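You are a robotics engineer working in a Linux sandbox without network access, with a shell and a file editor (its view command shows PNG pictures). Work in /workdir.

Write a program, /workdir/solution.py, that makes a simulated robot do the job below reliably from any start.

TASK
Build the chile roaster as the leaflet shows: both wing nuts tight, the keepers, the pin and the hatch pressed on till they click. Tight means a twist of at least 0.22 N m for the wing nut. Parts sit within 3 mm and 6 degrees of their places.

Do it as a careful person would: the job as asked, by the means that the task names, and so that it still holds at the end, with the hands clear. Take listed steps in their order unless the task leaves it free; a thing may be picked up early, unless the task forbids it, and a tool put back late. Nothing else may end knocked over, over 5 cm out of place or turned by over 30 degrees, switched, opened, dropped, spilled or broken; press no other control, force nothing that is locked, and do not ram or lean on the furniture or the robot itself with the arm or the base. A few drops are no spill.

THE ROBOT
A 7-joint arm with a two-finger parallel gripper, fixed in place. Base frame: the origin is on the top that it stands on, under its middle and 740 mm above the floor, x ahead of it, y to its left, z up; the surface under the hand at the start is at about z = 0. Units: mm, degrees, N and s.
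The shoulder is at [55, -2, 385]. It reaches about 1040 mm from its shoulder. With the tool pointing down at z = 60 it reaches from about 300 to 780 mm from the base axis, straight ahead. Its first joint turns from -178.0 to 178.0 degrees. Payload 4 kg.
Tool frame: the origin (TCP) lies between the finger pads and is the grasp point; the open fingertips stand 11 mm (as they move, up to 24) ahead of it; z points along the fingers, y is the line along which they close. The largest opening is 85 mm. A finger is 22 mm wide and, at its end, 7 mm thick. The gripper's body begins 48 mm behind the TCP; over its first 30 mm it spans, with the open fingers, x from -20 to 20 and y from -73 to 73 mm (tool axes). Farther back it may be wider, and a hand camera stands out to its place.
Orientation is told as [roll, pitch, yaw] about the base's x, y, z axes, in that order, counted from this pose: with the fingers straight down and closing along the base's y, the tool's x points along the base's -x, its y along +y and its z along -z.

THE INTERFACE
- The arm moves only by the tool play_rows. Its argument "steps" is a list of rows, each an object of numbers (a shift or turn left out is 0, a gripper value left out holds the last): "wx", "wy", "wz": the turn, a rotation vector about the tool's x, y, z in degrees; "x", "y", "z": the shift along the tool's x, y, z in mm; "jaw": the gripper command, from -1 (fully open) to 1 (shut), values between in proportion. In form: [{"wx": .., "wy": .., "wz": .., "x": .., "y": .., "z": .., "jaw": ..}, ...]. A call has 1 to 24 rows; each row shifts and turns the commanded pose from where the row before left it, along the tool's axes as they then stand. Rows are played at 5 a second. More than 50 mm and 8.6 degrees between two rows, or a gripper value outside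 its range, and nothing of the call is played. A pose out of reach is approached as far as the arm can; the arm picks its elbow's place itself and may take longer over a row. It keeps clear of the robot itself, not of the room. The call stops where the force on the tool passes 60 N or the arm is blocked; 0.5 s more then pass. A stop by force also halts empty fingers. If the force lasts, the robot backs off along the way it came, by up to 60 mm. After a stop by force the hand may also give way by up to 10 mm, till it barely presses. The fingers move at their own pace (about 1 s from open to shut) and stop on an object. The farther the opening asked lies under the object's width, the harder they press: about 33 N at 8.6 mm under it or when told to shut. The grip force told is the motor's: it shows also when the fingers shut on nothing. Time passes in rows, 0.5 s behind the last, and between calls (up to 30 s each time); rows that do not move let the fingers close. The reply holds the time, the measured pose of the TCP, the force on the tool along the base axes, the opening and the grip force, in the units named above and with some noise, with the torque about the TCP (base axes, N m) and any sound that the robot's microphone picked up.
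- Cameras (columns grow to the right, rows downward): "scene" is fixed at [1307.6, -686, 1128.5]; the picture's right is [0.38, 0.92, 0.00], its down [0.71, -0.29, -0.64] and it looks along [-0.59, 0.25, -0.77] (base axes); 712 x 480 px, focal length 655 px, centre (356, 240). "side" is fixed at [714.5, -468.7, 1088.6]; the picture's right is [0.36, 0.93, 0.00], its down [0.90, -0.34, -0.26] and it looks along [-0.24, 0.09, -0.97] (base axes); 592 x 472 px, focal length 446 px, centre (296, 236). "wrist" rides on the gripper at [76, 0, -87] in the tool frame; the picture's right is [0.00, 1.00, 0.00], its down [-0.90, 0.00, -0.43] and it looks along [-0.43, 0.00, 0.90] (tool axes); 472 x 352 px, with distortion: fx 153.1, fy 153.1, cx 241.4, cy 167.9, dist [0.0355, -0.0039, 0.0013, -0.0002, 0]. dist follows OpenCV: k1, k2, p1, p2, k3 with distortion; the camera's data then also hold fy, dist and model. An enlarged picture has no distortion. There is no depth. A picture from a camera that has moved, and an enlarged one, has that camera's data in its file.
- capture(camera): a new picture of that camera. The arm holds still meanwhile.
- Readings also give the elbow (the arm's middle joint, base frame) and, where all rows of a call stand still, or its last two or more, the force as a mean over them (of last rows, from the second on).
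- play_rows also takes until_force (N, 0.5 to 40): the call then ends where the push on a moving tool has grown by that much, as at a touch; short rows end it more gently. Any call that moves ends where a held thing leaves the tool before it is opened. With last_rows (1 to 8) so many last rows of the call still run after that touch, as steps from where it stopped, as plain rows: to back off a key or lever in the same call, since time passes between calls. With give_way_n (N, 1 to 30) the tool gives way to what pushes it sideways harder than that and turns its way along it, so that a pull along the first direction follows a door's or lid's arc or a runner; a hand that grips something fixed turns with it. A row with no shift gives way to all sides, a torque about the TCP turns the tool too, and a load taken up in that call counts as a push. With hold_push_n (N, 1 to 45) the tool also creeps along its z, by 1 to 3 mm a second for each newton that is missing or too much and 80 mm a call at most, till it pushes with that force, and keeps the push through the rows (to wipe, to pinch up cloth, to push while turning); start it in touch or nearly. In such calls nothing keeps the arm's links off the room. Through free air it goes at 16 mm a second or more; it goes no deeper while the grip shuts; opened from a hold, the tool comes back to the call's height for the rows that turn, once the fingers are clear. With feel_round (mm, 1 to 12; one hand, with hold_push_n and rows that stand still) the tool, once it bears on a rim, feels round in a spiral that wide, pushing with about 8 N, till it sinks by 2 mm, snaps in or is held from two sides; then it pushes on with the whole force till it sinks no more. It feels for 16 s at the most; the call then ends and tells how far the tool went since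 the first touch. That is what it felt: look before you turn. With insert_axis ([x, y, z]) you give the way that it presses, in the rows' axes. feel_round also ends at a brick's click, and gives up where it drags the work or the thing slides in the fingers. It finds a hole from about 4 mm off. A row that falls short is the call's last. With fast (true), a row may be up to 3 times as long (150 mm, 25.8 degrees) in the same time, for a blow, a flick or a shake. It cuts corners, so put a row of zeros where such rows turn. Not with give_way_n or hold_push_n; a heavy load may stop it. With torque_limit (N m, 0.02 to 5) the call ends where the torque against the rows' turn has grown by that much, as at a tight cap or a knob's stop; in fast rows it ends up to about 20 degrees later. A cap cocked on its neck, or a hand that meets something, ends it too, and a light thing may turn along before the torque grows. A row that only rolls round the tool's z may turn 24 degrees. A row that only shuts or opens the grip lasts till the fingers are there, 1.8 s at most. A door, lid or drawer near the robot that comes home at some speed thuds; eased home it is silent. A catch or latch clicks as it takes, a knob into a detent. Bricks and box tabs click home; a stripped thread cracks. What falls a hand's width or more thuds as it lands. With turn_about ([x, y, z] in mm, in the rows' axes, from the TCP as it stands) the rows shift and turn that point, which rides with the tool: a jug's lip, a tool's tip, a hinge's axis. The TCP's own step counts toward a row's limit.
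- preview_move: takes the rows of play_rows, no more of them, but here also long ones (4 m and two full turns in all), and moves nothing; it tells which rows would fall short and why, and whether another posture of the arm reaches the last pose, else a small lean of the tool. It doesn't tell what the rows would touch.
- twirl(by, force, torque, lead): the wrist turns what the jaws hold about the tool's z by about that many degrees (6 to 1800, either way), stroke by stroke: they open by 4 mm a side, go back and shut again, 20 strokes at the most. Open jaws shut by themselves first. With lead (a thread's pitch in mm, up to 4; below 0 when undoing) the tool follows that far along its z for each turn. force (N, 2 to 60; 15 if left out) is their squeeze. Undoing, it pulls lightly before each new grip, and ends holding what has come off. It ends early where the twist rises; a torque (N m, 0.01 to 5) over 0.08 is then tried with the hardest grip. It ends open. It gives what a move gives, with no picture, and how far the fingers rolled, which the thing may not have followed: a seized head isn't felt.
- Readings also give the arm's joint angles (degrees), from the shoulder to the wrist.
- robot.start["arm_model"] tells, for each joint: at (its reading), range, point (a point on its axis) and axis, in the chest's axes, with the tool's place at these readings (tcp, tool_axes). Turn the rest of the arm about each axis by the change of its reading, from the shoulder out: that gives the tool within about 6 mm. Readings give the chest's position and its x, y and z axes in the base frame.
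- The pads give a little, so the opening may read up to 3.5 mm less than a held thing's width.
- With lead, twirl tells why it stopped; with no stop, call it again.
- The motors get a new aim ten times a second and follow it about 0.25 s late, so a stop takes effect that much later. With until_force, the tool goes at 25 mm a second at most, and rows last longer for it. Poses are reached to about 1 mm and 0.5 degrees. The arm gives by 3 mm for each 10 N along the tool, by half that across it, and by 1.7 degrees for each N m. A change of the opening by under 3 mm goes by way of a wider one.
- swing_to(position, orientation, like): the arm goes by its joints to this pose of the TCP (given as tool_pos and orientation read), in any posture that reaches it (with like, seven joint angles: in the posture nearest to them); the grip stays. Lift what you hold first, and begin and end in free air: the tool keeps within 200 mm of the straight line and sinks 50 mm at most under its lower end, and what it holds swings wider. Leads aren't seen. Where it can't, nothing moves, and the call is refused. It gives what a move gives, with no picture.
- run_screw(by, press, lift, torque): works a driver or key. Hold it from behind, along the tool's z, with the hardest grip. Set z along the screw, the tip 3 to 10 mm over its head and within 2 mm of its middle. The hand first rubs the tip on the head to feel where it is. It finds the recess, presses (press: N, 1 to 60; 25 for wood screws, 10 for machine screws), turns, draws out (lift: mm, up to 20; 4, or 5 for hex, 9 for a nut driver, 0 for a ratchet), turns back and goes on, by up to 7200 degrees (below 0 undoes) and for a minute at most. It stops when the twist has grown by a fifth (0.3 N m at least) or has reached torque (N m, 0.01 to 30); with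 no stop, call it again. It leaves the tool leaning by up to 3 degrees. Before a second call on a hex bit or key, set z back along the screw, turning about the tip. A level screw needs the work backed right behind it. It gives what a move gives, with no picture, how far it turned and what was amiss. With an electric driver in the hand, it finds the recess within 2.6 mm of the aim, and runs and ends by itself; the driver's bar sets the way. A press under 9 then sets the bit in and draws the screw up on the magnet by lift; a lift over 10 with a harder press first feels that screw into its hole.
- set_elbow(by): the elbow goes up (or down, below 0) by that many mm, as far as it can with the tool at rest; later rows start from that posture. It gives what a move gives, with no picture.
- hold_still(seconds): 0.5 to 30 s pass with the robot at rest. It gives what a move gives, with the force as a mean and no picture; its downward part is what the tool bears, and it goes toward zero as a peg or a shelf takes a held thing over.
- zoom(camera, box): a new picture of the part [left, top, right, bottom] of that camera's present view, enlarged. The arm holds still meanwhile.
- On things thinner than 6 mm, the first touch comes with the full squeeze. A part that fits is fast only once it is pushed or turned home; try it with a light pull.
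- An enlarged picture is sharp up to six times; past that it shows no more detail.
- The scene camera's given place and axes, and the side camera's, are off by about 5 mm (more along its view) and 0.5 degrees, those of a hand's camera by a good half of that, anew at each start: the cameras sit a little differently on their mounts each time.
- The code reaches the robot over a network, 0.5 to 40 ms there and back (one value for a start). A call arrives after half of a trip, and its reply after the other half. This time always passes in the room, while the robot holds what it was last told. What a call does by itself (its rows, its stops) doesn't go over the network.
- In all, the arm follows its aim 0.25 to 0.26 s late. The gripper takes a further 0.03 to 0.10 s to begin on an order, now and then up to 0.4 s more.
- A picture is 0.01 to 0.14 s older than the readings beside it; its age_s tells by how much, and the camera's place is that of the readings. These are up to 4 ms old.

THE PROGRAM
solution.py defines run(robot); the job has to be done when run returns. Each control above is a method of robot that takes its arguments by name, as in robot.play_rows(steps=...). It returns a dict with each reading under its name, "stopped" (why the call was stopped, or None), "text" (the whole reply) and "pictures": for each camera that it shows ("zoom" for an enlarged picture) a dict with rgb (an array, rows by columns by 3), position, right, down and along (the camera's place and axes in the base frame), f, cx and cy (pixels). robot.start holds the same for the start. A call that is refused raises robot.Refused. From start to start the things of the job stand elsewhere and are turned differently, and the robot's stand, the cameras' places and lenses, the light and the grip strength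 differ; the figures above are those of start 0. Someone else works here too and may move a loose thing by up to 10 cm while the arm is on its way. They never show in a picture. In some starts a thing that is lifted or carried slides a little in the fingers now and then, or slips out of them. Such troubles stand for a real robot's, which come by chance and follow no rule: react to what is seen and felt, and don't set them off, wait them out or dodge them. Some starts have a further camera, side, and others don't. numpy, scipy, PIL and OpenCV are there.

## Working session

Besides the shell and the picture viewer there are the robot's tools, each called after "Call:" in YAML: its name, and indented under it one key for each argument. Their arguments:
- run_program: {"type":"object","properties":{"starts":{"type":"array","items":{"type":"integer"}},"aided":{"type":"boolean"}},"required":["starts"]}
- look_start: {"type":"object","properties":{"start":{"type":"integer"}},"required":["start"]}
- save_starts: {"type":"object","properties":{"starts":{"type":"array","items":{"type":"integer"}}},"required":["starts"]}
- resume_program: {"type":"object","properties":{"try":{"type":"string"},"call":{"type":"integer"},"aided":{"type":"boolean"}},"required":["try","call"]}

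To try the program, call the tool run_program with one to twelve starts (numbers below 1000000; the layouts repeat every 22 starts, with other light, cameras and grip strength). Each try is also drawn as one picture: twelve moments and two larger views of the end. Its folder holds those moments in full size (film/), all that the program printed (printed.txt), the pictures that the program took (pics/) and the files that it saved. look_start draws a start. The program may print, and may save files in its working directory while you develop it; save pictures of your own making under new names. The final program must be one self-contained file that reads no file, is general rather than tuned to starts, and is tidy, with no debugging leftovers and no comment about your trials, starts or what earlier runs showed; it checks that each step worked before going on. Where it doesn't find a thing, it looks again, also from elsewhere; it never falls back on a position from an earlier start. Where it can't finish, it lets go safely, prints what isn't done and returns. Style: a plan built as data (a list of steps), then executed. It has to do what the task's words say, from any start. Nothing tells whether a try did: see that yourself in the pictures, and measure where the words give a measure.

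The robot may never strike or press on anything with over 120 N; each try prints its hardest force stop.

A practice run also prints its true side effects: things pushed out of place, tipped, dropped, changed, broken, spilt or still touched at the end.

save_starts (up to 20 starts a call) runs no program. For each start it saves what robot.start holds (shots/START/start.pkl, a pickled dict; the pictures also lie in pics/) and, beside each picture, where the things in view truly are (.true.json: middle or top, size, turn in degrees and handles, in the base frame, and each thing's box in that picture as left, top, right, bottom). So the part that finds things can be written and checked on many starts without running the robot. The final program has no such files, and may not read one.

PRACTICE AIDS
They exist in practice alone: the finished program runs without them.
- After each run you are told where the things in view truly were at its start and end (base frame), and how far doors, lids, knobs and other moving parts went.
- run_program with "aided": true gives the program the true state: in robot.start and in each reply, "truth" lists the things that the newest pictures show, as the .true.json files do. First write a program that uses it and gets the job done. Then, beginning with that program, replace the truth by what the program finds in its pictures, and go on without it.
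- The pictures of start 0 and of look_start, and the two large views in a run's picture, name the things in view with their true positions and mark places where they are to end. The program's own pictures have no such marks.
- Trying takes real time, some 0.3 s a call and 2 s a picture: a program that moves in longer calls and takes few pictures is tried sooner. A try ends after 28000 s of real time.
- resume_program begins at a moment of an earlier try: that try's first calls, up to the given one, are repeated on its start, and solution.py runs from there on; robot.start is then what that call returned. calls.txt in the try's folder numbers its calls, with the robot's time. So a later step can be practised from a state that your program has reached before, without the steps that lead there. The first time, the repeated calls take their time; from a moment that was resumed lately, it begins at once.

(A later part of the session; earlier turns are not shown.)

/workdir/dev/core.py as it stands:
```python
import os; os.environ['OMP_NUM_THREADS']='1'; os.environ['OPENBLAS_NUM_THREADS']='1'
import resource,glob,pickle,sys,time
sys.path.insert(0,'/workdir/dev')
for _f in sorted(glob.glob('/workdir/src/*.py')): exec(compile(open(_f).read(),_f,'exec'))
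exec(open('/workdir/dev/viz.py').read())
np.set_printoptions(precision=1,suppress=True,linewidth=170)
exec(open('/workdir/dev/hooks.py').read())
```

View /tmp/m.jpg

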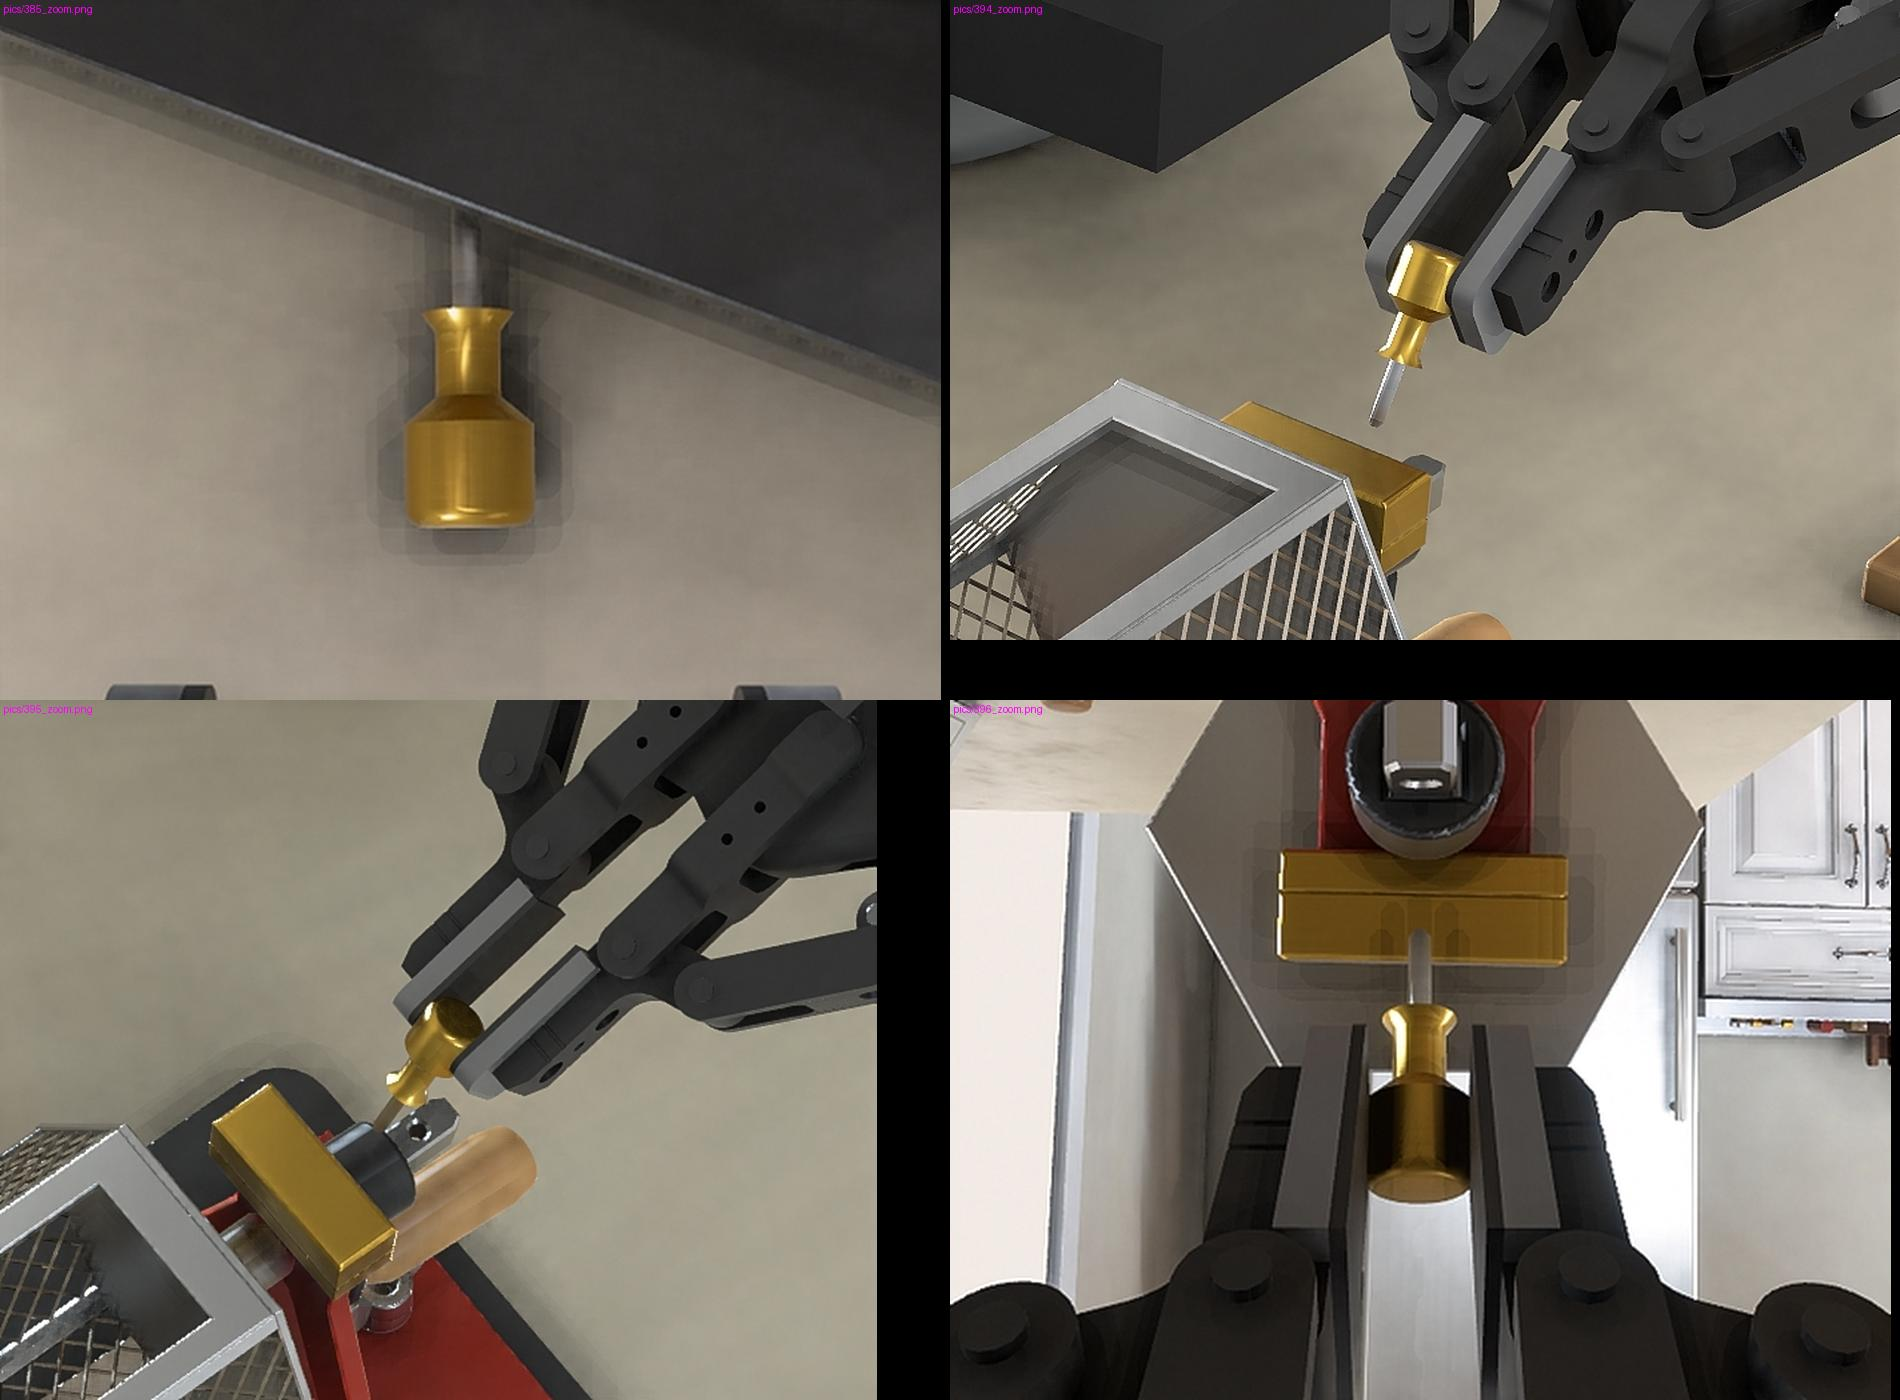

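```bash
cd /workdir && for s in 89 90 95 96 100; do echo == $s; awk '/CHECKPOINT crank/{p=1} /CHECKPOINT linch/{p=0} p' runs/038_start$s/log.txt | grep -v " closer \| build \| r \[-*0 -*0 -*0\]\|CHECKP\| slid (" | sed 's/the force on the tool changed by/F/' | cut -c1-130; done
```

```text
== 89
551 fit79 drum d [-0.26 -0.17 0.02] r [-2.04 -0 0.03] sup 0.63 1056
551 route crank 1.72 lean 14.94 15.07 22.2 22 True
563 fit80 crank d [-0.32 -0.62 0.01] r [-0.09 0.05 1.28] sup 1 93
569 gripped 22.1 22.2 [0.19 0.25 0.25] [0.09 -0.06 0.4]
578 fit82 crank d [-1.34 -0.42 -0.47] r [-0.63 -0.61 0.01] sup 0.93 228
578 SETBACK crank the crank has slid too far in the fingers
589 pushed 2.5 (0.05 [-0.04 -0.26 0]) [0.3 -0.2 -0.6] 22.1  the force on the tool changed b (snap)
593 fit83 crank d [3.86 -0.19 0.01] r [-0.08 0.07 -6.06] sup 0.77 93
606 fit90 drum d [-0.05 0.4 0.01] r [-0.49 -0.01 0.01] sup 0.7 1061
606 route crank 2.1 lean 0.16 2.69 22.2 22 True
613 fit91 crank d [-0.22 0.08 0] r [-0.04 0.06 0.22] sup 0.72 117
618 gripped 21.9 22.2 [0.3 -0.01 -0.31] [0.08 0.05 0.12]
625 fit93 crank d [-2.42 -0.6 1.12] r [1.89 0.71 -1.99] sup 0.96 255
625 SETBACK crank the crank has slid too far in the fingers
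635 pushed 2.5 (-1.25 [-0.45 0.03 0]) [-0.6 0.3 0.3] 21.9  the force on the tool changed b (snap)
639 fit94 crank d [-3.53 3.29 0] r [-0.03 0.01 3.82] sup 0.73 125
653 fit101 drum d [0.01 0.07 0] r [0.32 -0.01 0.02] sup 0.73 1060
653 route crank 2.22 lean 14.81 15.08 22.2 22 True
659 fit102 crank d [-0.05 0.26 0.01] r [-0.09 0.02 0.19] sup 0.73 93
664 gripped 22.3 22.2 [-0.73 0.38 -0.06] [0.04 -0.2 -0.06]
672 fit104 crank d [-1.92 0.37 -0.73] r [-3.59 -0.72 -0.27] sup 0.91 224
676 over (37.53 [-0.1 0.59 0.19])
678 pushed 3 (30.71 [-0.01 0.09 0.32]) [0.1 0 -3] 22.3 F ()
680 fit106 crank d [0.01 -0.29 0.58] r [-0.06 0.08 0.39] sup 0.95 313
684 over (37.4 [0.04 -0.23 -0.95])
688 pushed 3 (-0.6 [-0.01 0.05 -1.28]) [-0.1 -0.1 0] 22.3 None ()
695 fit108 crank d [2.99 0.18 -2.37] r [-1.02 -4.66 -0.41] sup 0.94 404
695 sits 4.05 4.79 ()
695 SETBACK crank the crank doesn't sit right
706 fit114 drum d [-0.21 -0.43 0.07] r [2.75 0.02 -0.05] sup 0.95 1033
706 route crank 3.07 lean 4.36 0.39 18.4 22 True
711 fit115 crank d [0.15 -0.05 -0.4] r [0.16 -0.21 0.3] sup 0.91 345
717 gripped 18.9 18.4 [0.99 -1.18 -0.52] [0 0 0.19]
720 fit117 crank d [0.13 -0 -0.78] r [1.62 -0.72 0.74] sup 0.99 175
724 over (37.81 [0.07 -0.39 -0.42])
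728 pushed 3 (-1.35 [-0.03 0.2 0.54]) [-0.3 0.7 -0.6] 18.9 None ()
735 fit119 crank d [3.26 2.93 -2.39] r [1.77 -4.34 -0.35] sup 0.9 390
735 sits 4.95 4.68 ()
735 SETBACK crank the crank doesn't sit right
748 fit125 drum d [-0.44 -0.41 0.05] r [0.54 0.01 -0.08] sup 0.93 973
748 route crank 3.41 lean 4.54 0.92 18.4 22 True
764 fit126 crank d [0.2 -0.31 -0.62] r [-0.29 0.04 -0.65] sup 0.93 451
770 gripped 18.8 18.4 [-0.74 -0.29 0.25] [-0.15 -0.21 0.08]
773 fit128 crank d [-0.46 -0.25 0.29] r [0.03 0.6 0.57] sup 0.88 325
777 over (38.45 [-0.09 0.52 -0.14])
781 pushed 3 (-0.58 [0.08 -0.47 1.24]) [-0.3 -0.9 -1.7] 18.8 None ()
788 fit130 crank d [1.13 0.77 -1.78] r [0.88 -3.58 0.32] sup 0.9 460
788 sits 2.33 3.69 ()
== 90
371 fit45 drum d [-0.69 -0.29 0.07] r [4.88 0 0.02] sup 0.93 915
371 route crank 2.47 lean 14.92 15.72 22.2 22 True
379 fit46 crank d [0.7 0.66 0] r [-0.05 -0.04 0.23] sup 1 93
384 gripped 21.9 22.2 [0.35 -0.14 0.07] [-0.01 -0.23 0.44]
394 fit48 crank d [1.08 -0.12 -0.47] r [-0.38 0.12 0.17] sup 0.88 282
398 over (37.81 [0.02 -0.92 -0.73])
400 pushed 3 (32.2 [0.01 -0.54 -0.12]) [-0.9 0.6 0.9] 21.9 F ()
402 fit50 crank d [0.46 0.33 -0.14] r [-0.19 -0.01 0.08] sup 0.9 281
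406 over (37.87 [-0.01 0.47 -0.36])
410 pushed 3 (1.28 [0 -0.08 0.07]) [0.2 1 -0.3] 21.9 None ()
417 fit52 crank d [0.96 1.56 -0.62] r [5.24 -4.83 0.28] sup 0.93 141
417 sits 2.03 7.12 ()
417 SETBACK crank the crank doesn't sit right
427 fit58 drum d [1.05 0.25 0.04] r [-5.58 0.01 0.04] sup 0.95 938
427 route crank 2.73 lean 4.91 0.69 18.4 22 True
442 fit59 crank d [-0.81 -0.49 -0.37] r [0.3 0.84 0.14] sup 0.96 212
447 gripped 18.2 18.4 [0.03 -0.36 -0.08] [-0.09 0.35 0.34]
451 fit61 crank d [-0.37 -0.38 0.55] r [0.47 0.22 -0.62] sup 0.86 380
455 over (38.15 [-0.01 0.42 0.4])
458 pushed 3 (-0.45 [0 -0.05 1.12]) [-0.1 0.4 -1.1] 18.2 None ()
466 fit63 crank d [2.44 -0.8 -0.27] r [-1.8 -3.08 -0.31] sup 0.95 213
466 sits 2.62 3.57 ()
== 95
454 fit57 drum d [-0.31 -0.02 0.14] r [2.61 0 0.08] sup 0.97 861
454 route crank 43.39 lean 2.17 2.16 15 22 False
465 fit58 crank d [0.08 0.25 0.01] r [-0.02 0.02 -0.16] sup 0.99 147
470 gripped 16.1 15 [0.63 0.02 -0.43] [0.07 0.07 0.22]
482 pushed 2.5 (0.03 [0.57 -0.36 0]) [-0.7 -0.3 0.5] 16.1  the force on the tool changed b (snap)
487 fit59 crank d [0.25 0.06 0.01] r [0 0.04 -0.11] sup 0.99 147
487 route crank 27.54 lean 30.04 60.72 18.4 22 False
493 fit60 crank d [1 0.25 -0.01] r [-0.01 0.02 -0.22] sup 0.92 183
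498 gripped 18.5 18.4 [0.24 1.03 -0.11] [-0.11 0.35 -0.14]
515 pushed 2.5 (-0.46 [-0.06 -0.71 0]) [0 -0.3 0.2] 18.5  the force on the tool changed b (snap)
519 fit61 crank d [0.78 -0.45 0] r [-0 -0 0.67] sup 0.93 184
519 route crank 5.11 lean 33.04 45.06 22.2 22 True
533 fit62 crank d [-0.49 -0.68 -0] r [-0.01 0 -0.2] sup 0.93 161
538 gripped 21.9 22.2 [0.08 -0.27 -0.33] [0.27 0.45 0.02]
553 fit64 crank d [-0.68 -0.15 -0.12] r [-0.34 -0.22 0.72] sup 0.89 297
557 over (37.63 [0.17 0.17 0.39])
561 pushed 3 (-0.98 [0.32 0.33 -0.01]) [1.1 -0.3 -1.2] 21.9 None ()
569 fit66 crank d [2.63 0.64 -1.59] r [-0.26 -5.3 0.13] sup 0.89 418
569 sits 3.22 5.31 ()
== 96
406 fit47 drum d [0.91 -0.33 -0] r [2.74 0.01 0.01] sup 0.65 805
406 route crank 1.65 lean 14.88 15.22 22.2 22 True
413 fit48 crank d [0.13 0.24 0] r [0.05 0.01 -0.16] sup 0.92 177
418 gripped 21.9 22.2 [0.46 0.19 -0.1] [-0.15 0.04 0.1]
429 fit50 crank d [-0.25 -0.55 -0.9] r [0.81 1.65 0.46] sup 0.91 320
433 over (37.26 [-0 -0.22 0.3])
436 pushed 3 (0.69 [0.01 1.52 0.48]) [0.5 0.5 -2.7] 21.9 None ()
444 fit52 crank d [0.8 2.47 -1.04] r [1.95 -3.32 -0.39] sup 0.92 422
444 sits 2.29 3.83 ()
== 100
533 fit77 drum d [-0.39 0.61 0.05] r [-2.02 -0 0.04] sup 0.97 959
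533 route crank 1.73 lean 14.88 15.24 22.2 22 True
542 fit78 crank d [-0.04 0.23 0.01] r [0.02 -0.06 0.14] sup 0.93 178
548 gripped 22.1 22.2 [0.47 -0.68 -0.37] [-0.06 -0.09 0.14]
559 fit80 crank d [0.34 0.14 -1.34] r [-1.61 1.08 0.69] sup 0.83 293
562 over (38.04 [0.03 0.52 -0.28])
564 pushed 3 (31.94 [0.04 0.66 -0.39]) [-1.7 0.3 0] 22.1 F ()
566 fit82 crank d [0.02 -0.01 -0.95] r [-0.22 0.46 -0.05] sup 0.76 291
570 over (37.77 [0.02 0.44 0.36])
571 pushed 3 (32.05 [-0.07 -1.24 0.17]) [-1.7 -0.7 1.1] 22.1 F ()
574 fit84 crank d [0.22 0.02 0.34] r [0.22 -0.15 -0] sup 0.76 291
578 over (37.88 [0.02 0.4 -0.5])
579 pushed 3 (31.99 [0.04 0.71 0.48]) [0.5 0.5 -1.7] 22.1 F ()
580 SETBACK crank the crank doesn't go in
593 pushed 2.5 (2.27 [0.08 -1.2 0]) [-0.2 -0.7 0] 22.1  the force on the tool changed b ()
597 fit85 crank d [-0.46 -1.1 0] r [0.02 0.02 0.81] sup 0.61 176
612 fit92 drum d [-0.71 -0.44 0.04] r [-0.41 0.01 -0.1] sup 0.96 1040
612 route crank 2.24 lean 0.12 2.45 18.4 22 True
619 fit93 crank d [-0.09 0.35 0] r [0 -0.01 -0.75] sup 0.59 175
625 gripped 18.6 18.4 [-0.69 -0.32 -0.2] [0.05 -0.23 0.07]
637 fit95 crank d [0.35 0.3 0.18] r [1.03 -0.7 -0.52] sup 0.69 309
637 fit96 crank d [2.31 0.47 -0.48] r [0.66 -17.08 -3.35] sup 0.54 339
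637 fit97 crank d [-2.55 0.21 0.65] r [0.5 10.26 -0.82] sup 0.48 324
637 fit98 crank d [0.06 0.1 4.81] r [0.48 -6.14 -1.95] sup 0.51 359
637 fit99 crank d [3.1 0.09 6.63] r [1.25 -14.57 -2.01] sup 0.51 350
637 fit100 crank d [-2.88 0.15 4.36] r [0.67 8.87 -0.91] sup 0.45 326
641 over (38.45 [0.03 0.6 0.73])
643 pushed 3 (35.03 [0.01 0.29 0.72]) [-0.5 0.1 -0.3] 18.6 F ()
645 fit102 crank d [0.06 0.23 0.12] r [0.53 -0.22 -0.04] sup 0.66 309
645 fit103 crank d [2.13 0.42 -0.08] r [0.52 -18 -3.05] sup 0.57 343
645 fit104 crank d [-2.84 0.22 0.94] r [0.73 10.81 0.2] sup 0.47 320
645 fit105 crank d [-0.73 0.27 5.73] r [1.1 -6.67 -2.09] sup 0.54 356
645 fit106 crank d [2.93 -0.19 6.95] r [0.38 -14.6 -1.4] sup 0.54 357
645 fit107 crank d [-3.08 0.01 4.45] r [-0.1 10.93 -0.6] sup 0.42 319
649 over (37.73 [0.02 0.38 -0.84])
651 pushed 3 (35.33 [-0.03 -0.58 -0.28]) [-2.8 -0.5 -0.6] 18.6 F ()
653 fit109 crank d [-0.22 0.46 -0.04] r [1.81 0.21 -0.27] sup 0.66 308
653 fit110 crank d [1.87 0.11 -0.2] r [0.51 -17.89 -2.39] sup 0.57 347
653 fit111 crank d [-2.58 0.53 0.66] r [1.86 9.37 -0.53] sup 0.53 326
653 fit112 crank d [-0.98 0.3 5.6] r [3.16 -6.25 -1.73] sup 0.64 337
653 fit113 crank d [2.69 -0.07 6.68] r [1.94 -14.09 -1.57] sup 0.57 353
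653 fit114 crank d [-2.93 0.18 5.13] r [1.23 9.62 -0.94] sup 0.43 322
653 SETBACK crank the crank has slid too far in the fingers
670 pushed 2.5 (-0.11 [0.91 0.23 0]) [0 0.6 0.3] 18.6  the force on the tool changed b ()
673 fit115 crank d [-0.06 0.11 -0] r [0 -0.01 -0.34] sup 0.61 199
690 fit122 drum d [-0.31 0.12 0.04] r [-0.23 -0 -0.04] sup 0.94 1033
690 route crank 2.71 lean 0.12 2.68 18.4 22 True
697 fit123 crank d [0.12 -0.12 0] r [-0 -0.01 -0.17] sup 0.61 178
702 gripped 18.3 18.4 [0.35 -0.08 -0.1] [0.16 0.13 0.15]
714 fit125 crank d [0.18 0.3 0.02] r [1.27 -0.33 -0.73] sup 0.64 309
714 fit126 crank d [1.07 0.42 -1.78] r [0.16 -13.22 -3.39] sup 0.55 344
714 fit127 crank d [-1.89 0.24 1.71] r [1.32 9.62 -0.68] sup 0.48 317
714 fit128 crank d [-0.07 0.15 2.05] r [1.04 -2.38 -0.69] sup 0.6 310
714 fit129 crank d [2.29 0.2 6.36] r [1.78 -12.92 -2.2] sup 0.48 357
714 fit130 crank d [-1.08 0.08 4.57] r [0.65 12.09 -1.26] sup 0.43 322
719 over (37.83 [-0.02 -0.31 0.3])
720 pushed 3 (34.9 [-0.05 -0.84 -0.51]) [-1.3 -1.5 0] 18.3 F ()
723 fit132 crank d [0.27 0.67 0.11] r [1.53 -0.01 -0.46] sup 0.61 310
723 fit133 crank d [1.71 0.48 -0.12] r [0.85 -16.83 -3.24] sup 0.54 354
723 fit134 crank d [-1.69 0.52 0.74] r [1.01 7.49 -0.57] sup 0.48 326
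723 fit135 crank d [-0.32 0.29 4.74] r [1.99 -5.57 -2.76] sup 0.48 310
723 fit136 crank d [2.21 0.22 6.35] r [1.52 -12.18 -2.04] sup 0.53 356
723 fit137 crank d [-0.14 -0.09 8.07] r [-0.16 10.68 -0.89] sup 0.41 322
727 over (37.91 [0.02 0.31 0.54])
729 pushed 3 (35.37 [-0.02 -0.3 -0.26]) [-1.2 0.2 -0.9] 18.3 F ()
731 fit139 crank d [-0.36 0.54 0.07] r [2.27 0.01 0.06] sup 0.71 336
731 SETBACK crank the crank has slid too far in the fingers
747 pushed 2.5 (-0.08 [0.88 -0.03 0]) [-1.2 0.3 -0.2] 18.3  the force on the tool changed b ()
751 fit140 crank d [5.45 -4.87 0] r [-0.01 -0.02 -7.5] sup 0.27 200
751 SETBACK crank the crank isn't where it was
758 spot crank 0.8 [501.08 360.84 10.12] [-0 1 0.04]
768 fit146 drum d [-0.02 0.14 0.12] r [-0.24 -0 0.1] sup 0.91 894
768 route crank 47.69 lean 2.18 2.16 18.4 22 False
780 fit147 crank d [-0.33 -0.1 0.02] r [-0.03 0.01 -0.43] sup 0.86 183
785 gripped 18.3 18.4 [-1.64 0.59 -0.96] [-0.11 0.32 0.11]
801 pushed 2.5 (-0.14 [0.41 -0.86 0]) [-0.7 0.1 0.4] 18.3  the force on the tool changed b ()
805 fit148 crank d [-0.96 0.54 0.01] r [0 -0.02 0.36] sup 0.91 182
805 route crank 32.08 lean 30.09 60.72 18.4 22 False
813 fit149 crank d [-0.34 0.46 0.01] r [0.02 0.01 0.58] sup 0.89 184
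818 gripped 18.8 18.4 [-0.05 -0.63 -0.88] [-0.13 0.07 0.09]
842 pushed 2.5 (2.05 [0 -0.46 0]) [0.3 0.4 0] 18.8  the force on the tool changed b ()
846 fit150 crank d [0.51 -0.11 0.01] r [-0.07 0.03 -0.09] sup 0.91 185
846 route crank 9.41 lean 40.04 67.48 18.4 22 True
853 fit151 crank d [-0.54 1.04 0] r [0.01 -0.02 1.56] sup 0.86 197
858 gripped 18.5 18.4 [0.2 0.45 1.03] [-0.17 0.01 0.11]
870 fit153 crank d [0.1 -0.3 -1.22] r [0.66 -0.24 0.82] sup 0.82 468
874 over (37.8 [0.02 0.29 -0.06])
877 pushed 3 (-0.01 [0.06 1.06 -0.28]) [-0.2 0.2 -2] 18.5 None ()
885 fit155 crank d [4.01 0.72 -2.39] r [0.48 -5.1 1.46] sup 0.88 355
885 sits 4.49 5.05 ()
885 SETBACK crank the crank doesn't sit right
900 fit161 drum d [-0.21 -0.56 0.06] r [0.84 0 -0.15] sup 0.9 822
900 route crank 3.11 lean 6.32 2.08 18.4 22 True
907 fit162 crank d [0.25 -0.08 0.78] r [-1.32 0.36 -1.4] sup 0.96 143
913 gripped 18.9 18.4 [0.75 0.3 -0.55] [0.01 -0.32 0.01]
916 fit164 crank d [-0.23 -0.15 -2.63] r [0.36 -3.57 -1.18] sup 0.88 216
919 over (38.06 [-0.02 -0.28 0.06])
922 pushed 3 (18.2 [-0.03 -0.52 1.03]) [-0.5 -0.6 1.1] 18.9  the force on the tool changed b ()
925 fit166 crank d [0.82 -0.09 1.73] r [0.34 3.15 0.22] sup 0.95 223
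928 over (38.18 [0.03 0.46 0.08])
930 pushed 3 (32.44 [-0.05 -0.78 0.03]) [-0.1 0 -0.3] 18.9 F ()
932 fit168 crank d [-0.71 -0.12 -1.2] r [0.01 -1.03 -0.58] sup 0.89 211
936 over (38.66 [-0.02 -0.39 -0.11])
937 pushed 3 (32.27 [0.04 0.7 0.05]) [-2.4 0.3 0.8] 18.9 F ()
939 SETBACK crank the crank doesn't go in
943 pushed 2.5 (34.1 [-0.07 -1.28 -0.74]) [-0.1 0.3 0.2] 18.9  the force on the tool changed b ()
947 fit169 crank d [-1.17 -2.08 0.13] r [-0.04 -0.17 -2.35] sup 0.26 295
947 SETBACK crank the crank isn't where it was
953 spot crank 0.84 [298.02 241.97 10.13] [-0 -1 0.04]
963 fit175 drum d [0.32 0.28 0.06] r [-1.44 0 0.02] sup 0.93 1038
963 route crank 29.39 lean 30.11 60.72 18.4 22 False
972 fit176 crank d [-0.24 -1.04 0.01] r [-0.01 0.01 -0.13] sup 0.89 184
978 gripped 18.8 18.4 [0.15 -0.22 0.43] [-0.02 -0.15 0]
994 pushed 2.5 (0.29 [-0.3 -0.41 0]) [0.6 -0.4 -0.5] 18.8  the force on the tool changed b ()
998 fit177 crank d [-1.07 -0.56 0.01] r [-0.06 0.01 0.81] sup 0.95 184
998 route crank 5.69 lean 35 50.83 18.4 22 True
1013 fit178 crank d [0.75 0.9 0.02] r [0.03 -0.04 -0.9] sup 0.93 197
1019 gripped 18.4 18.4 [-0.62 0.47 -0.24] [-0.04 -0.19 0.43]
1031 fit180 crank d [0.41 -0.33 -1.24] r [1.05 -0.1 -0.5] sup 0.75 445
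1035 over (38.52 [0.02 0.28 -0.36])
1038 pushed 3 (-1.21 [-0.03 -0.44 0.12]) [0.2 -0.5 -1.4] 18.4 None ()
1046 fit182 crank d [1.91 -0.67 -1.04] r [-1.68 -3.47 -0.08] sup 0.85 305
1046 sits 2.67 3.85 ()
```

```bash
cd /workdir && wc -l src/*.py && cat solution.py && cat src/h_skills.py
```

```text
   238 src/a_geometry.py
   152 src/b_models.py
   178 src/c_vision.py
   136 src/d_arm.py
   198 src/e_cell.py
   196 src/f_grips.py
   208 src/f_search.py
   186 src/g_eyes.py
   159 src/g_survey.py
   260 src/h_skills.py
   186 src/i_nut.py
    89 src/j_plan.py
  2186 total
exec(open('/workdir/dev/core.py').read())
keep_views=lambda v:None
PLAN[:]=[s for s in PLAN if not isinstance(s,Tighten)]


# ----------------------------------------------------------------------------
# Fetching a part and fitting it, and setting things right after a setback.
# ----------------------------------------------------------------------------

GIVE = 0.7           # the arm gives by up to so many mm for each N
HOME = 3.5           # a part that stops this near to its place is taken to be in


class Fitter:
    """parts holds what is fitted so far, by name. The part in hand comes from source and is bound for goal."""

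    def __init__(self, robot):
        self.cell = Cell(robot)
        self.arm, self.eyes = self.cell.arm, Eyes(self.cell)
        self.survey, self.parts = Survey(self.eyes), {}
        self.grip = self.source = self.goal = None

    def carry_on(self):
        """Notes where the held thing is now, and checks that it is still held."""
        thing = self.cell.held
        thing.pose = self.arm.pose @ self.cell.in_hand
        if self.arm.is_empty or "left the tool" in (self.arm.stopped or ""):
            raise Setback(f"the {thing.kind} slipped out")

    def present_grip(self):
        return replace(self.grip, pose=inverse(self.cell.in_hand))

    def pick(self, thing):
        cell, arm, grip = self.cell, self.arm, self.grip
        arm.open(grip.width + grip.spare)
        cell.travel(thing.pose @ grip.pose @ shift(0, 0, -STAND_OFF))
        self.eyes.confirm(thing)
        tool = thing.pose @ grip.pose
        arm.move(tool @ shift(0, 0, 10 - STAND_OFF))
        arm.line(tool, 5, rest=1, until_force=6)
        if apart(arm.pose, tool)[0] < 4:
            arm.shut()
        note("gripped", arm.width, grip.width, (inverse(tool) @ arm.pose)[:3, 3], arm.force)
        if abs(arm.width - grip.width) > 3.5:
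            arm.open(grip.width + grip.spare)
            arm.move(tool @ shift(0, 0, -STAND_OFF), 15)
            cell.things.remove(thing)
            raise Setback(f"the fingers missed the {thing.kind}")
        cell.held, cell.in_hand = thing, shift((inverse(arm.pose) @ tool)[:3, 3] * (1, 0, 1)) @ inverse(grip.pose)
        lifts = [shift(-self.source.way * (self.source.stroke + extra)) @ arm.aim for extra in (15, 7, 0)]
        arm.move(max(lifts, key=lambda lift: cell.room(cell.moving(lift), 5)), 10, rest=2)

    def stops(self, thing):
        """Stations on the table where the thing may be put down to be gripped anew."""
        cell = self.cell
        rests = [rest @ turn(Z, spin) for rest in FIRM_RESTS[thing.kind] for spin in range(0, 360, 30 if thing.kind == "pin" else 360)]
        stations = [Station(cell.one("stand"), shift(*spot, 0) @ turn(Z, yaw) @ rest, stroke=10, cost=cost)
                    for cost, spot in cell.free_spots(thing) for rest in rests for yaw in range(0, 360, 45)]
        return [station for station in stations if cell.room([(thing.shape, station.pose)], 8, [thing]) >= 8]

    def shoves(self, thing):
        """Ways to draw a thing over the table with the shut fingertips: the tool at the start and the move, the best first."""
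        cell, hand, options = self.cell, hand_at(0), []
        aside = cross(unit((thing.middle - SHOULDER) * (1, 1, 0)), Z)
        for move in prism([point for radius in (30, 75, 130) for point in circle(radius, n=18)], 2, [0]):
            cost = cell.spot_costs(thing, (thing.middle + move)[None, :2], -30)[0]
            if cost < np.inf and not can_grip(cell, thing, shift(move - 10 * unit(move)) @ thing.pose):
                cost += 5
            for lean, slant, spin in itertools.product(range(0, 70, 10), (0, -15, 15, -30, 30), (0, 90, -90)) if cost < np.inf else ():
                tool = turn(Z, slant) @ turn(aside, lean) @ frame(aside, -Z) @ turn(Z, spin)
                options.append((cost + (lean / 40) ** 2 + abs(slant) / 60 + abs(spin) / 200, move, tool))
        for _, move, tool in sorted(options, key=lambda option: option[0]):
            tool = placed(tool, thing.middle - apply(tool, (0, 0, tip_reach(0))))
            tool = shift(0, 0, 3 - lowest([(hand, tool)])) @ tool
            while posture(tool) is not None and gap(hand, tool, thing.shape, thing.pose, 7) < 7:
                tool = shift(-3 * unit(move)) @ tool
            path = [shift(share * move + up * Z) for share in (0, 0.4, 0.7, 1) for up in (0, 30)]
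            if all(cell.can_reach(step @ tool) and cell.room([(hand, step @ tool)], 4, [thing]) >= 4 for step in path):
                if cell.room([(thing.shape, step @ thing.pose) for step in path[2:]], 3, [thing]) >= 3:
                    yield tool, move

    def shove(self, things):
        """Shifts one of these things, which no grip can take as they lie, to a better place."""
        cell, arm = self.cell, self.arm
        for thing, tool, move in ((thing, *shove) for thing in things for shove in self.shoves(thing)):
            arm.shut()
            cell.travel(shift(0, 0, 30) @ tool)
            if arm.line(tool, 5, until_force=4):
                arm.line(shift(move) @ tool, 5, until_force=6)
            arm.move(shift(30 * Z - 4 * unit(move)) @ arm.pose, 10)
            return cell.things.remove(thing)

    def route(self, thing, goals):
        """The cost of taking this thing to a goal, the station it starts from, the first grip and where that leads."""
        source = Station(self.cell.one("stand"), thing.pose, stroke=6)
        if apart(thing.pose, goals[0].pose)[0] < goals[0].stroke:
            source.along, source.stroke = goals[0].way, goals[0].stroke
        cost, grip, station = find_route(self.cell, thing, source, self.stops(thing), goals)
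        return cost, source, grip, station

    def fetch(self, kind, goals):
        """Takes the handiest loose part of this kind, with a grip that suits one of the goals."""
        loose = [thing for thing in self.cell.every(kind) if not thing.host]
        if not loose:
            raise Setback(f"no {kind} is found")
        loose = [thing for thing in loose if apart(thing.pose, goals[0].pose)[0] < 60] or loose
        for _ in range(4):
            routes = []
            for thing in loose:
                with contextlib.suppress(Setback):
                    routes.append((*self.route(thing, goals), thing))
            if not routes:
                break
            cost, self.source, self.grip, self.goal, thing = min(routes, key=lambda route: route[0])
            note("route", kind, cost, "lean", angle_between((thing.pose @ self.grip.pose)[:3, 2], -Z), angle_between((self.goal.pose @ self.grip.pose)[:3, 2], -Z), self.grip.width, self.grip.spare, self.goal in goals)
            self.pick(thing)
            if self.goal in goals:
                return thing
            self.put_down(self.goal)
            loose = [thing]
        self.shove(loose)
        raise Setback(f"no grip leads the {kind} to its place")

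    def tool_for(self, station, short):
        return shift(-station.way * short) @ station.pose @ inverse(self.cell.in_hand)

    def offset(self, station):
        """How far the held thing is short of the station, and beside the way there."""
        self.carry_on()
        miss = self.cell.held.pose[:3, 3] - station.pose[:3, 3]
        return -miss @ station.way, miss - station.way * (miss @ station.way)

    def bring(self, station):
        """Takes the held thing to just short of where it goes in, by what the cameras see of both."""
        cell, arm = self.cell, self.arm
        cell.travel(self.tool_for(station, station.stroke + 14))
        self.carry_on()
        self.eyes.sight()
        if awkwardness(cell, cell.held, station, self.present_grip(), -0.5) is None:
            raise Setback(f"the {cell.held.kind} has slid too far in the fingers")
        arm.move(self.tool_for(station, station.stroke + 7), 5, rest=1)
        for _ in range(2):
            arm.move(shift(station.way * 2 - 0.7 * self.offset(station)[1]) @ arm.aim, 5, rest=1)
        note("over", self.offset(station))

    def push(self, station, force, past):
        """Moves the held thing in until it meets this force or is this far past its place; returns how far short it is."""
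        arm = self.arm
        arm.line(shift(station.way * (self.offset(station)[0] + past)) @ arm.aim, 2.5, until_force=force)
        note("pushed", force, self.offset(station), arm.force, arm.width, arm.stopped and arm.stopped[18:50], arm.sounds)
        return self.offset(station)[0]

    def let_go(self, lead):
        """Opens the fingers with the tool's aim this far ahead of the tool, and draws back."""
        cell, arm = self.cell, self.arm
        arm.move(placed(arm.aim, arm.pose[:3, 3] + lead), rest=1)
        self.carry_on()
        arm.open(self.grip.width + self.grip.spare)
        cell.held = None
        arm.move(arm.pose @ shift(0, 0, -STAND_OFF), 15, rest=2)

    def put_down(self, station):
        thing = self.cell.held
        self.cell.travel(self.tool_for(station, station.stroke + 20))
        self.push(station, 2.5, 8)
        self.let_go(0 * Z)
        thing.pose = placed(station.pose, (*thing.pose[:2, 3], station.pose[2, 3]))
        self.eyes.confirm(thing)

    def has_clicked(self):
        heard = [word for word in self.arm.sounds if word in ("snap", "click", "pop")]
        return bool(heard) and heard[-1] != "pop"

    def press_home(self, station, click):
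        """Presses the held part in, feeling for its place if need be; returns whether it is in."""
        arm = self.arm
        short = self.push(station, 4, 5)
        if short > HOME and not self.has_clicked():
            arm.press(station.way, 9, feel_round=3)
            short = self.offset(station)[0]
            note("felt", self.offset(station), arm.force, arm.stopped, arm.sounds)
        for force in (10, 16, 26):
            if click and not self.has_clicked() and short < HOME + 3:
                self.push(station, force, 2 + force * GIVE)
        return self.has_clicked() if click else short < HOME

    def slide_home(self, station):
        """Slides the held part, which meets no stop, to its place; returns whether it is there."""
        self.push(station, 3, 0)
        for _ in range(2):
            if abs(self.offset(station)[0]) < 8:
                self.arm.line(shift(station.way * self.offset(station)[0]) @ self.arm.aim, 2.5, rest=2, until_force=3)
        note("slid", self.offset(station))
        return abs(self.offset(station)[0]) < 2

    def draw_back(self, station):
        self.arm.move(shift(-station.way * (station.stroke + 14 - self.offset(station)[0])) @ self.arm.aim, 5)

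    def insert(self, station, step):
        for _ in range(3):
            self.bring(station)
            self.arm.sounds = []
            if self.slide_home(station) if step.slides else self.press_home(station, step.click):
                return
            self.draw_back(station)
        raise Setback(f"the {step.kind} doesn't go in")

    def mount(self, step):
        host = self.parts[step.host]
        if host.kind == "drum":
            self.eyes.examine(host)
        thing = self.fetch(step.kind, [Station(host, step.place @ turn(Z, angle), step.along, step.stroke) for angle in step.twins])
        station = self.goal
        self.insert(station, step)
        self.let_go(station.way * 1.8 * step.click)
        self.eyes.inspect(thing, station)
        off, tilt = norm(thing.middle - apply(station.pose, thing.shape.middle)), angle_between(thing.pose[:3, 2], station.pose[:3, 2])
        note("sits", off, tilt, self.arm.sounds)
        if off > HOME or tilt > 7 or step.click and not self.has_clicked():
            raise Setback(f"the {step.kind} doesn't sit right")
        thing.pose, thing.host, self.parts[step.name] = station.pose, host, thing

    def set_aside(self):
        """Puts the held thing down in a firm rest if its grip allows that, else back where it was."""
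        cell, grip = self.cell, self.present_grip()
        leans = [(angle_between((station.pose @ grip.pose)[:3, 2], -Z), station) for station in self.stops(cell.held)]
        for lean, station in sorted(leans, key=lambda option: option[1].cost + (option[0] / 32) ** 2):
            if lean < 66 and awkwardness(cell, cell.held, station, grip) is not None:
                return self.put_down(station)
        self.put_down(self.source)

    def rise(self):
        """Takes the hand straight up, as far as it can, clear of all that stands on the table."""
        arm = self.arm
        for rise in np.arange(ALL_CLEAR + 70 - lowest(self.cell.moving(arm.pose)), 5, -25):
            if self.cell.can_reach(shift(0, 0, rise) @ arm.pose):
                return arm.line(shift(0, 0, rise) @ arm.pose, 5, until_force=15)

    def empty_hand(self):
        """Puts down what the hand holds, or notes where it has dropped, and takes the hand clear."""
        cell, thing, goal = self.cell, self.cell.held, self.goal
        if thing:
            self.arm.shut()
            beyond = apart(self.arm.pose @ cell.in_hand, goal.pose)[0] - goal.stroke
            if not self.arm.is_empty:
                if beyond < 5:
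                    self.draw_back(goal)
                self.set_aside()
            else:
                cell.held = None
                if beyond < 30:
                    with contextlib.suppress(Setback):
                        self.eyes.inspect(thing, goal)
                else:
                    cell.things.remove(thing)
        self.rise()

    def recover(self):
        place = self.arm.pose[:3, 3]
        if self.grip:
            self.grip.cost += 1
        self.empty_hand()
        self.survey.recheck(place)
```

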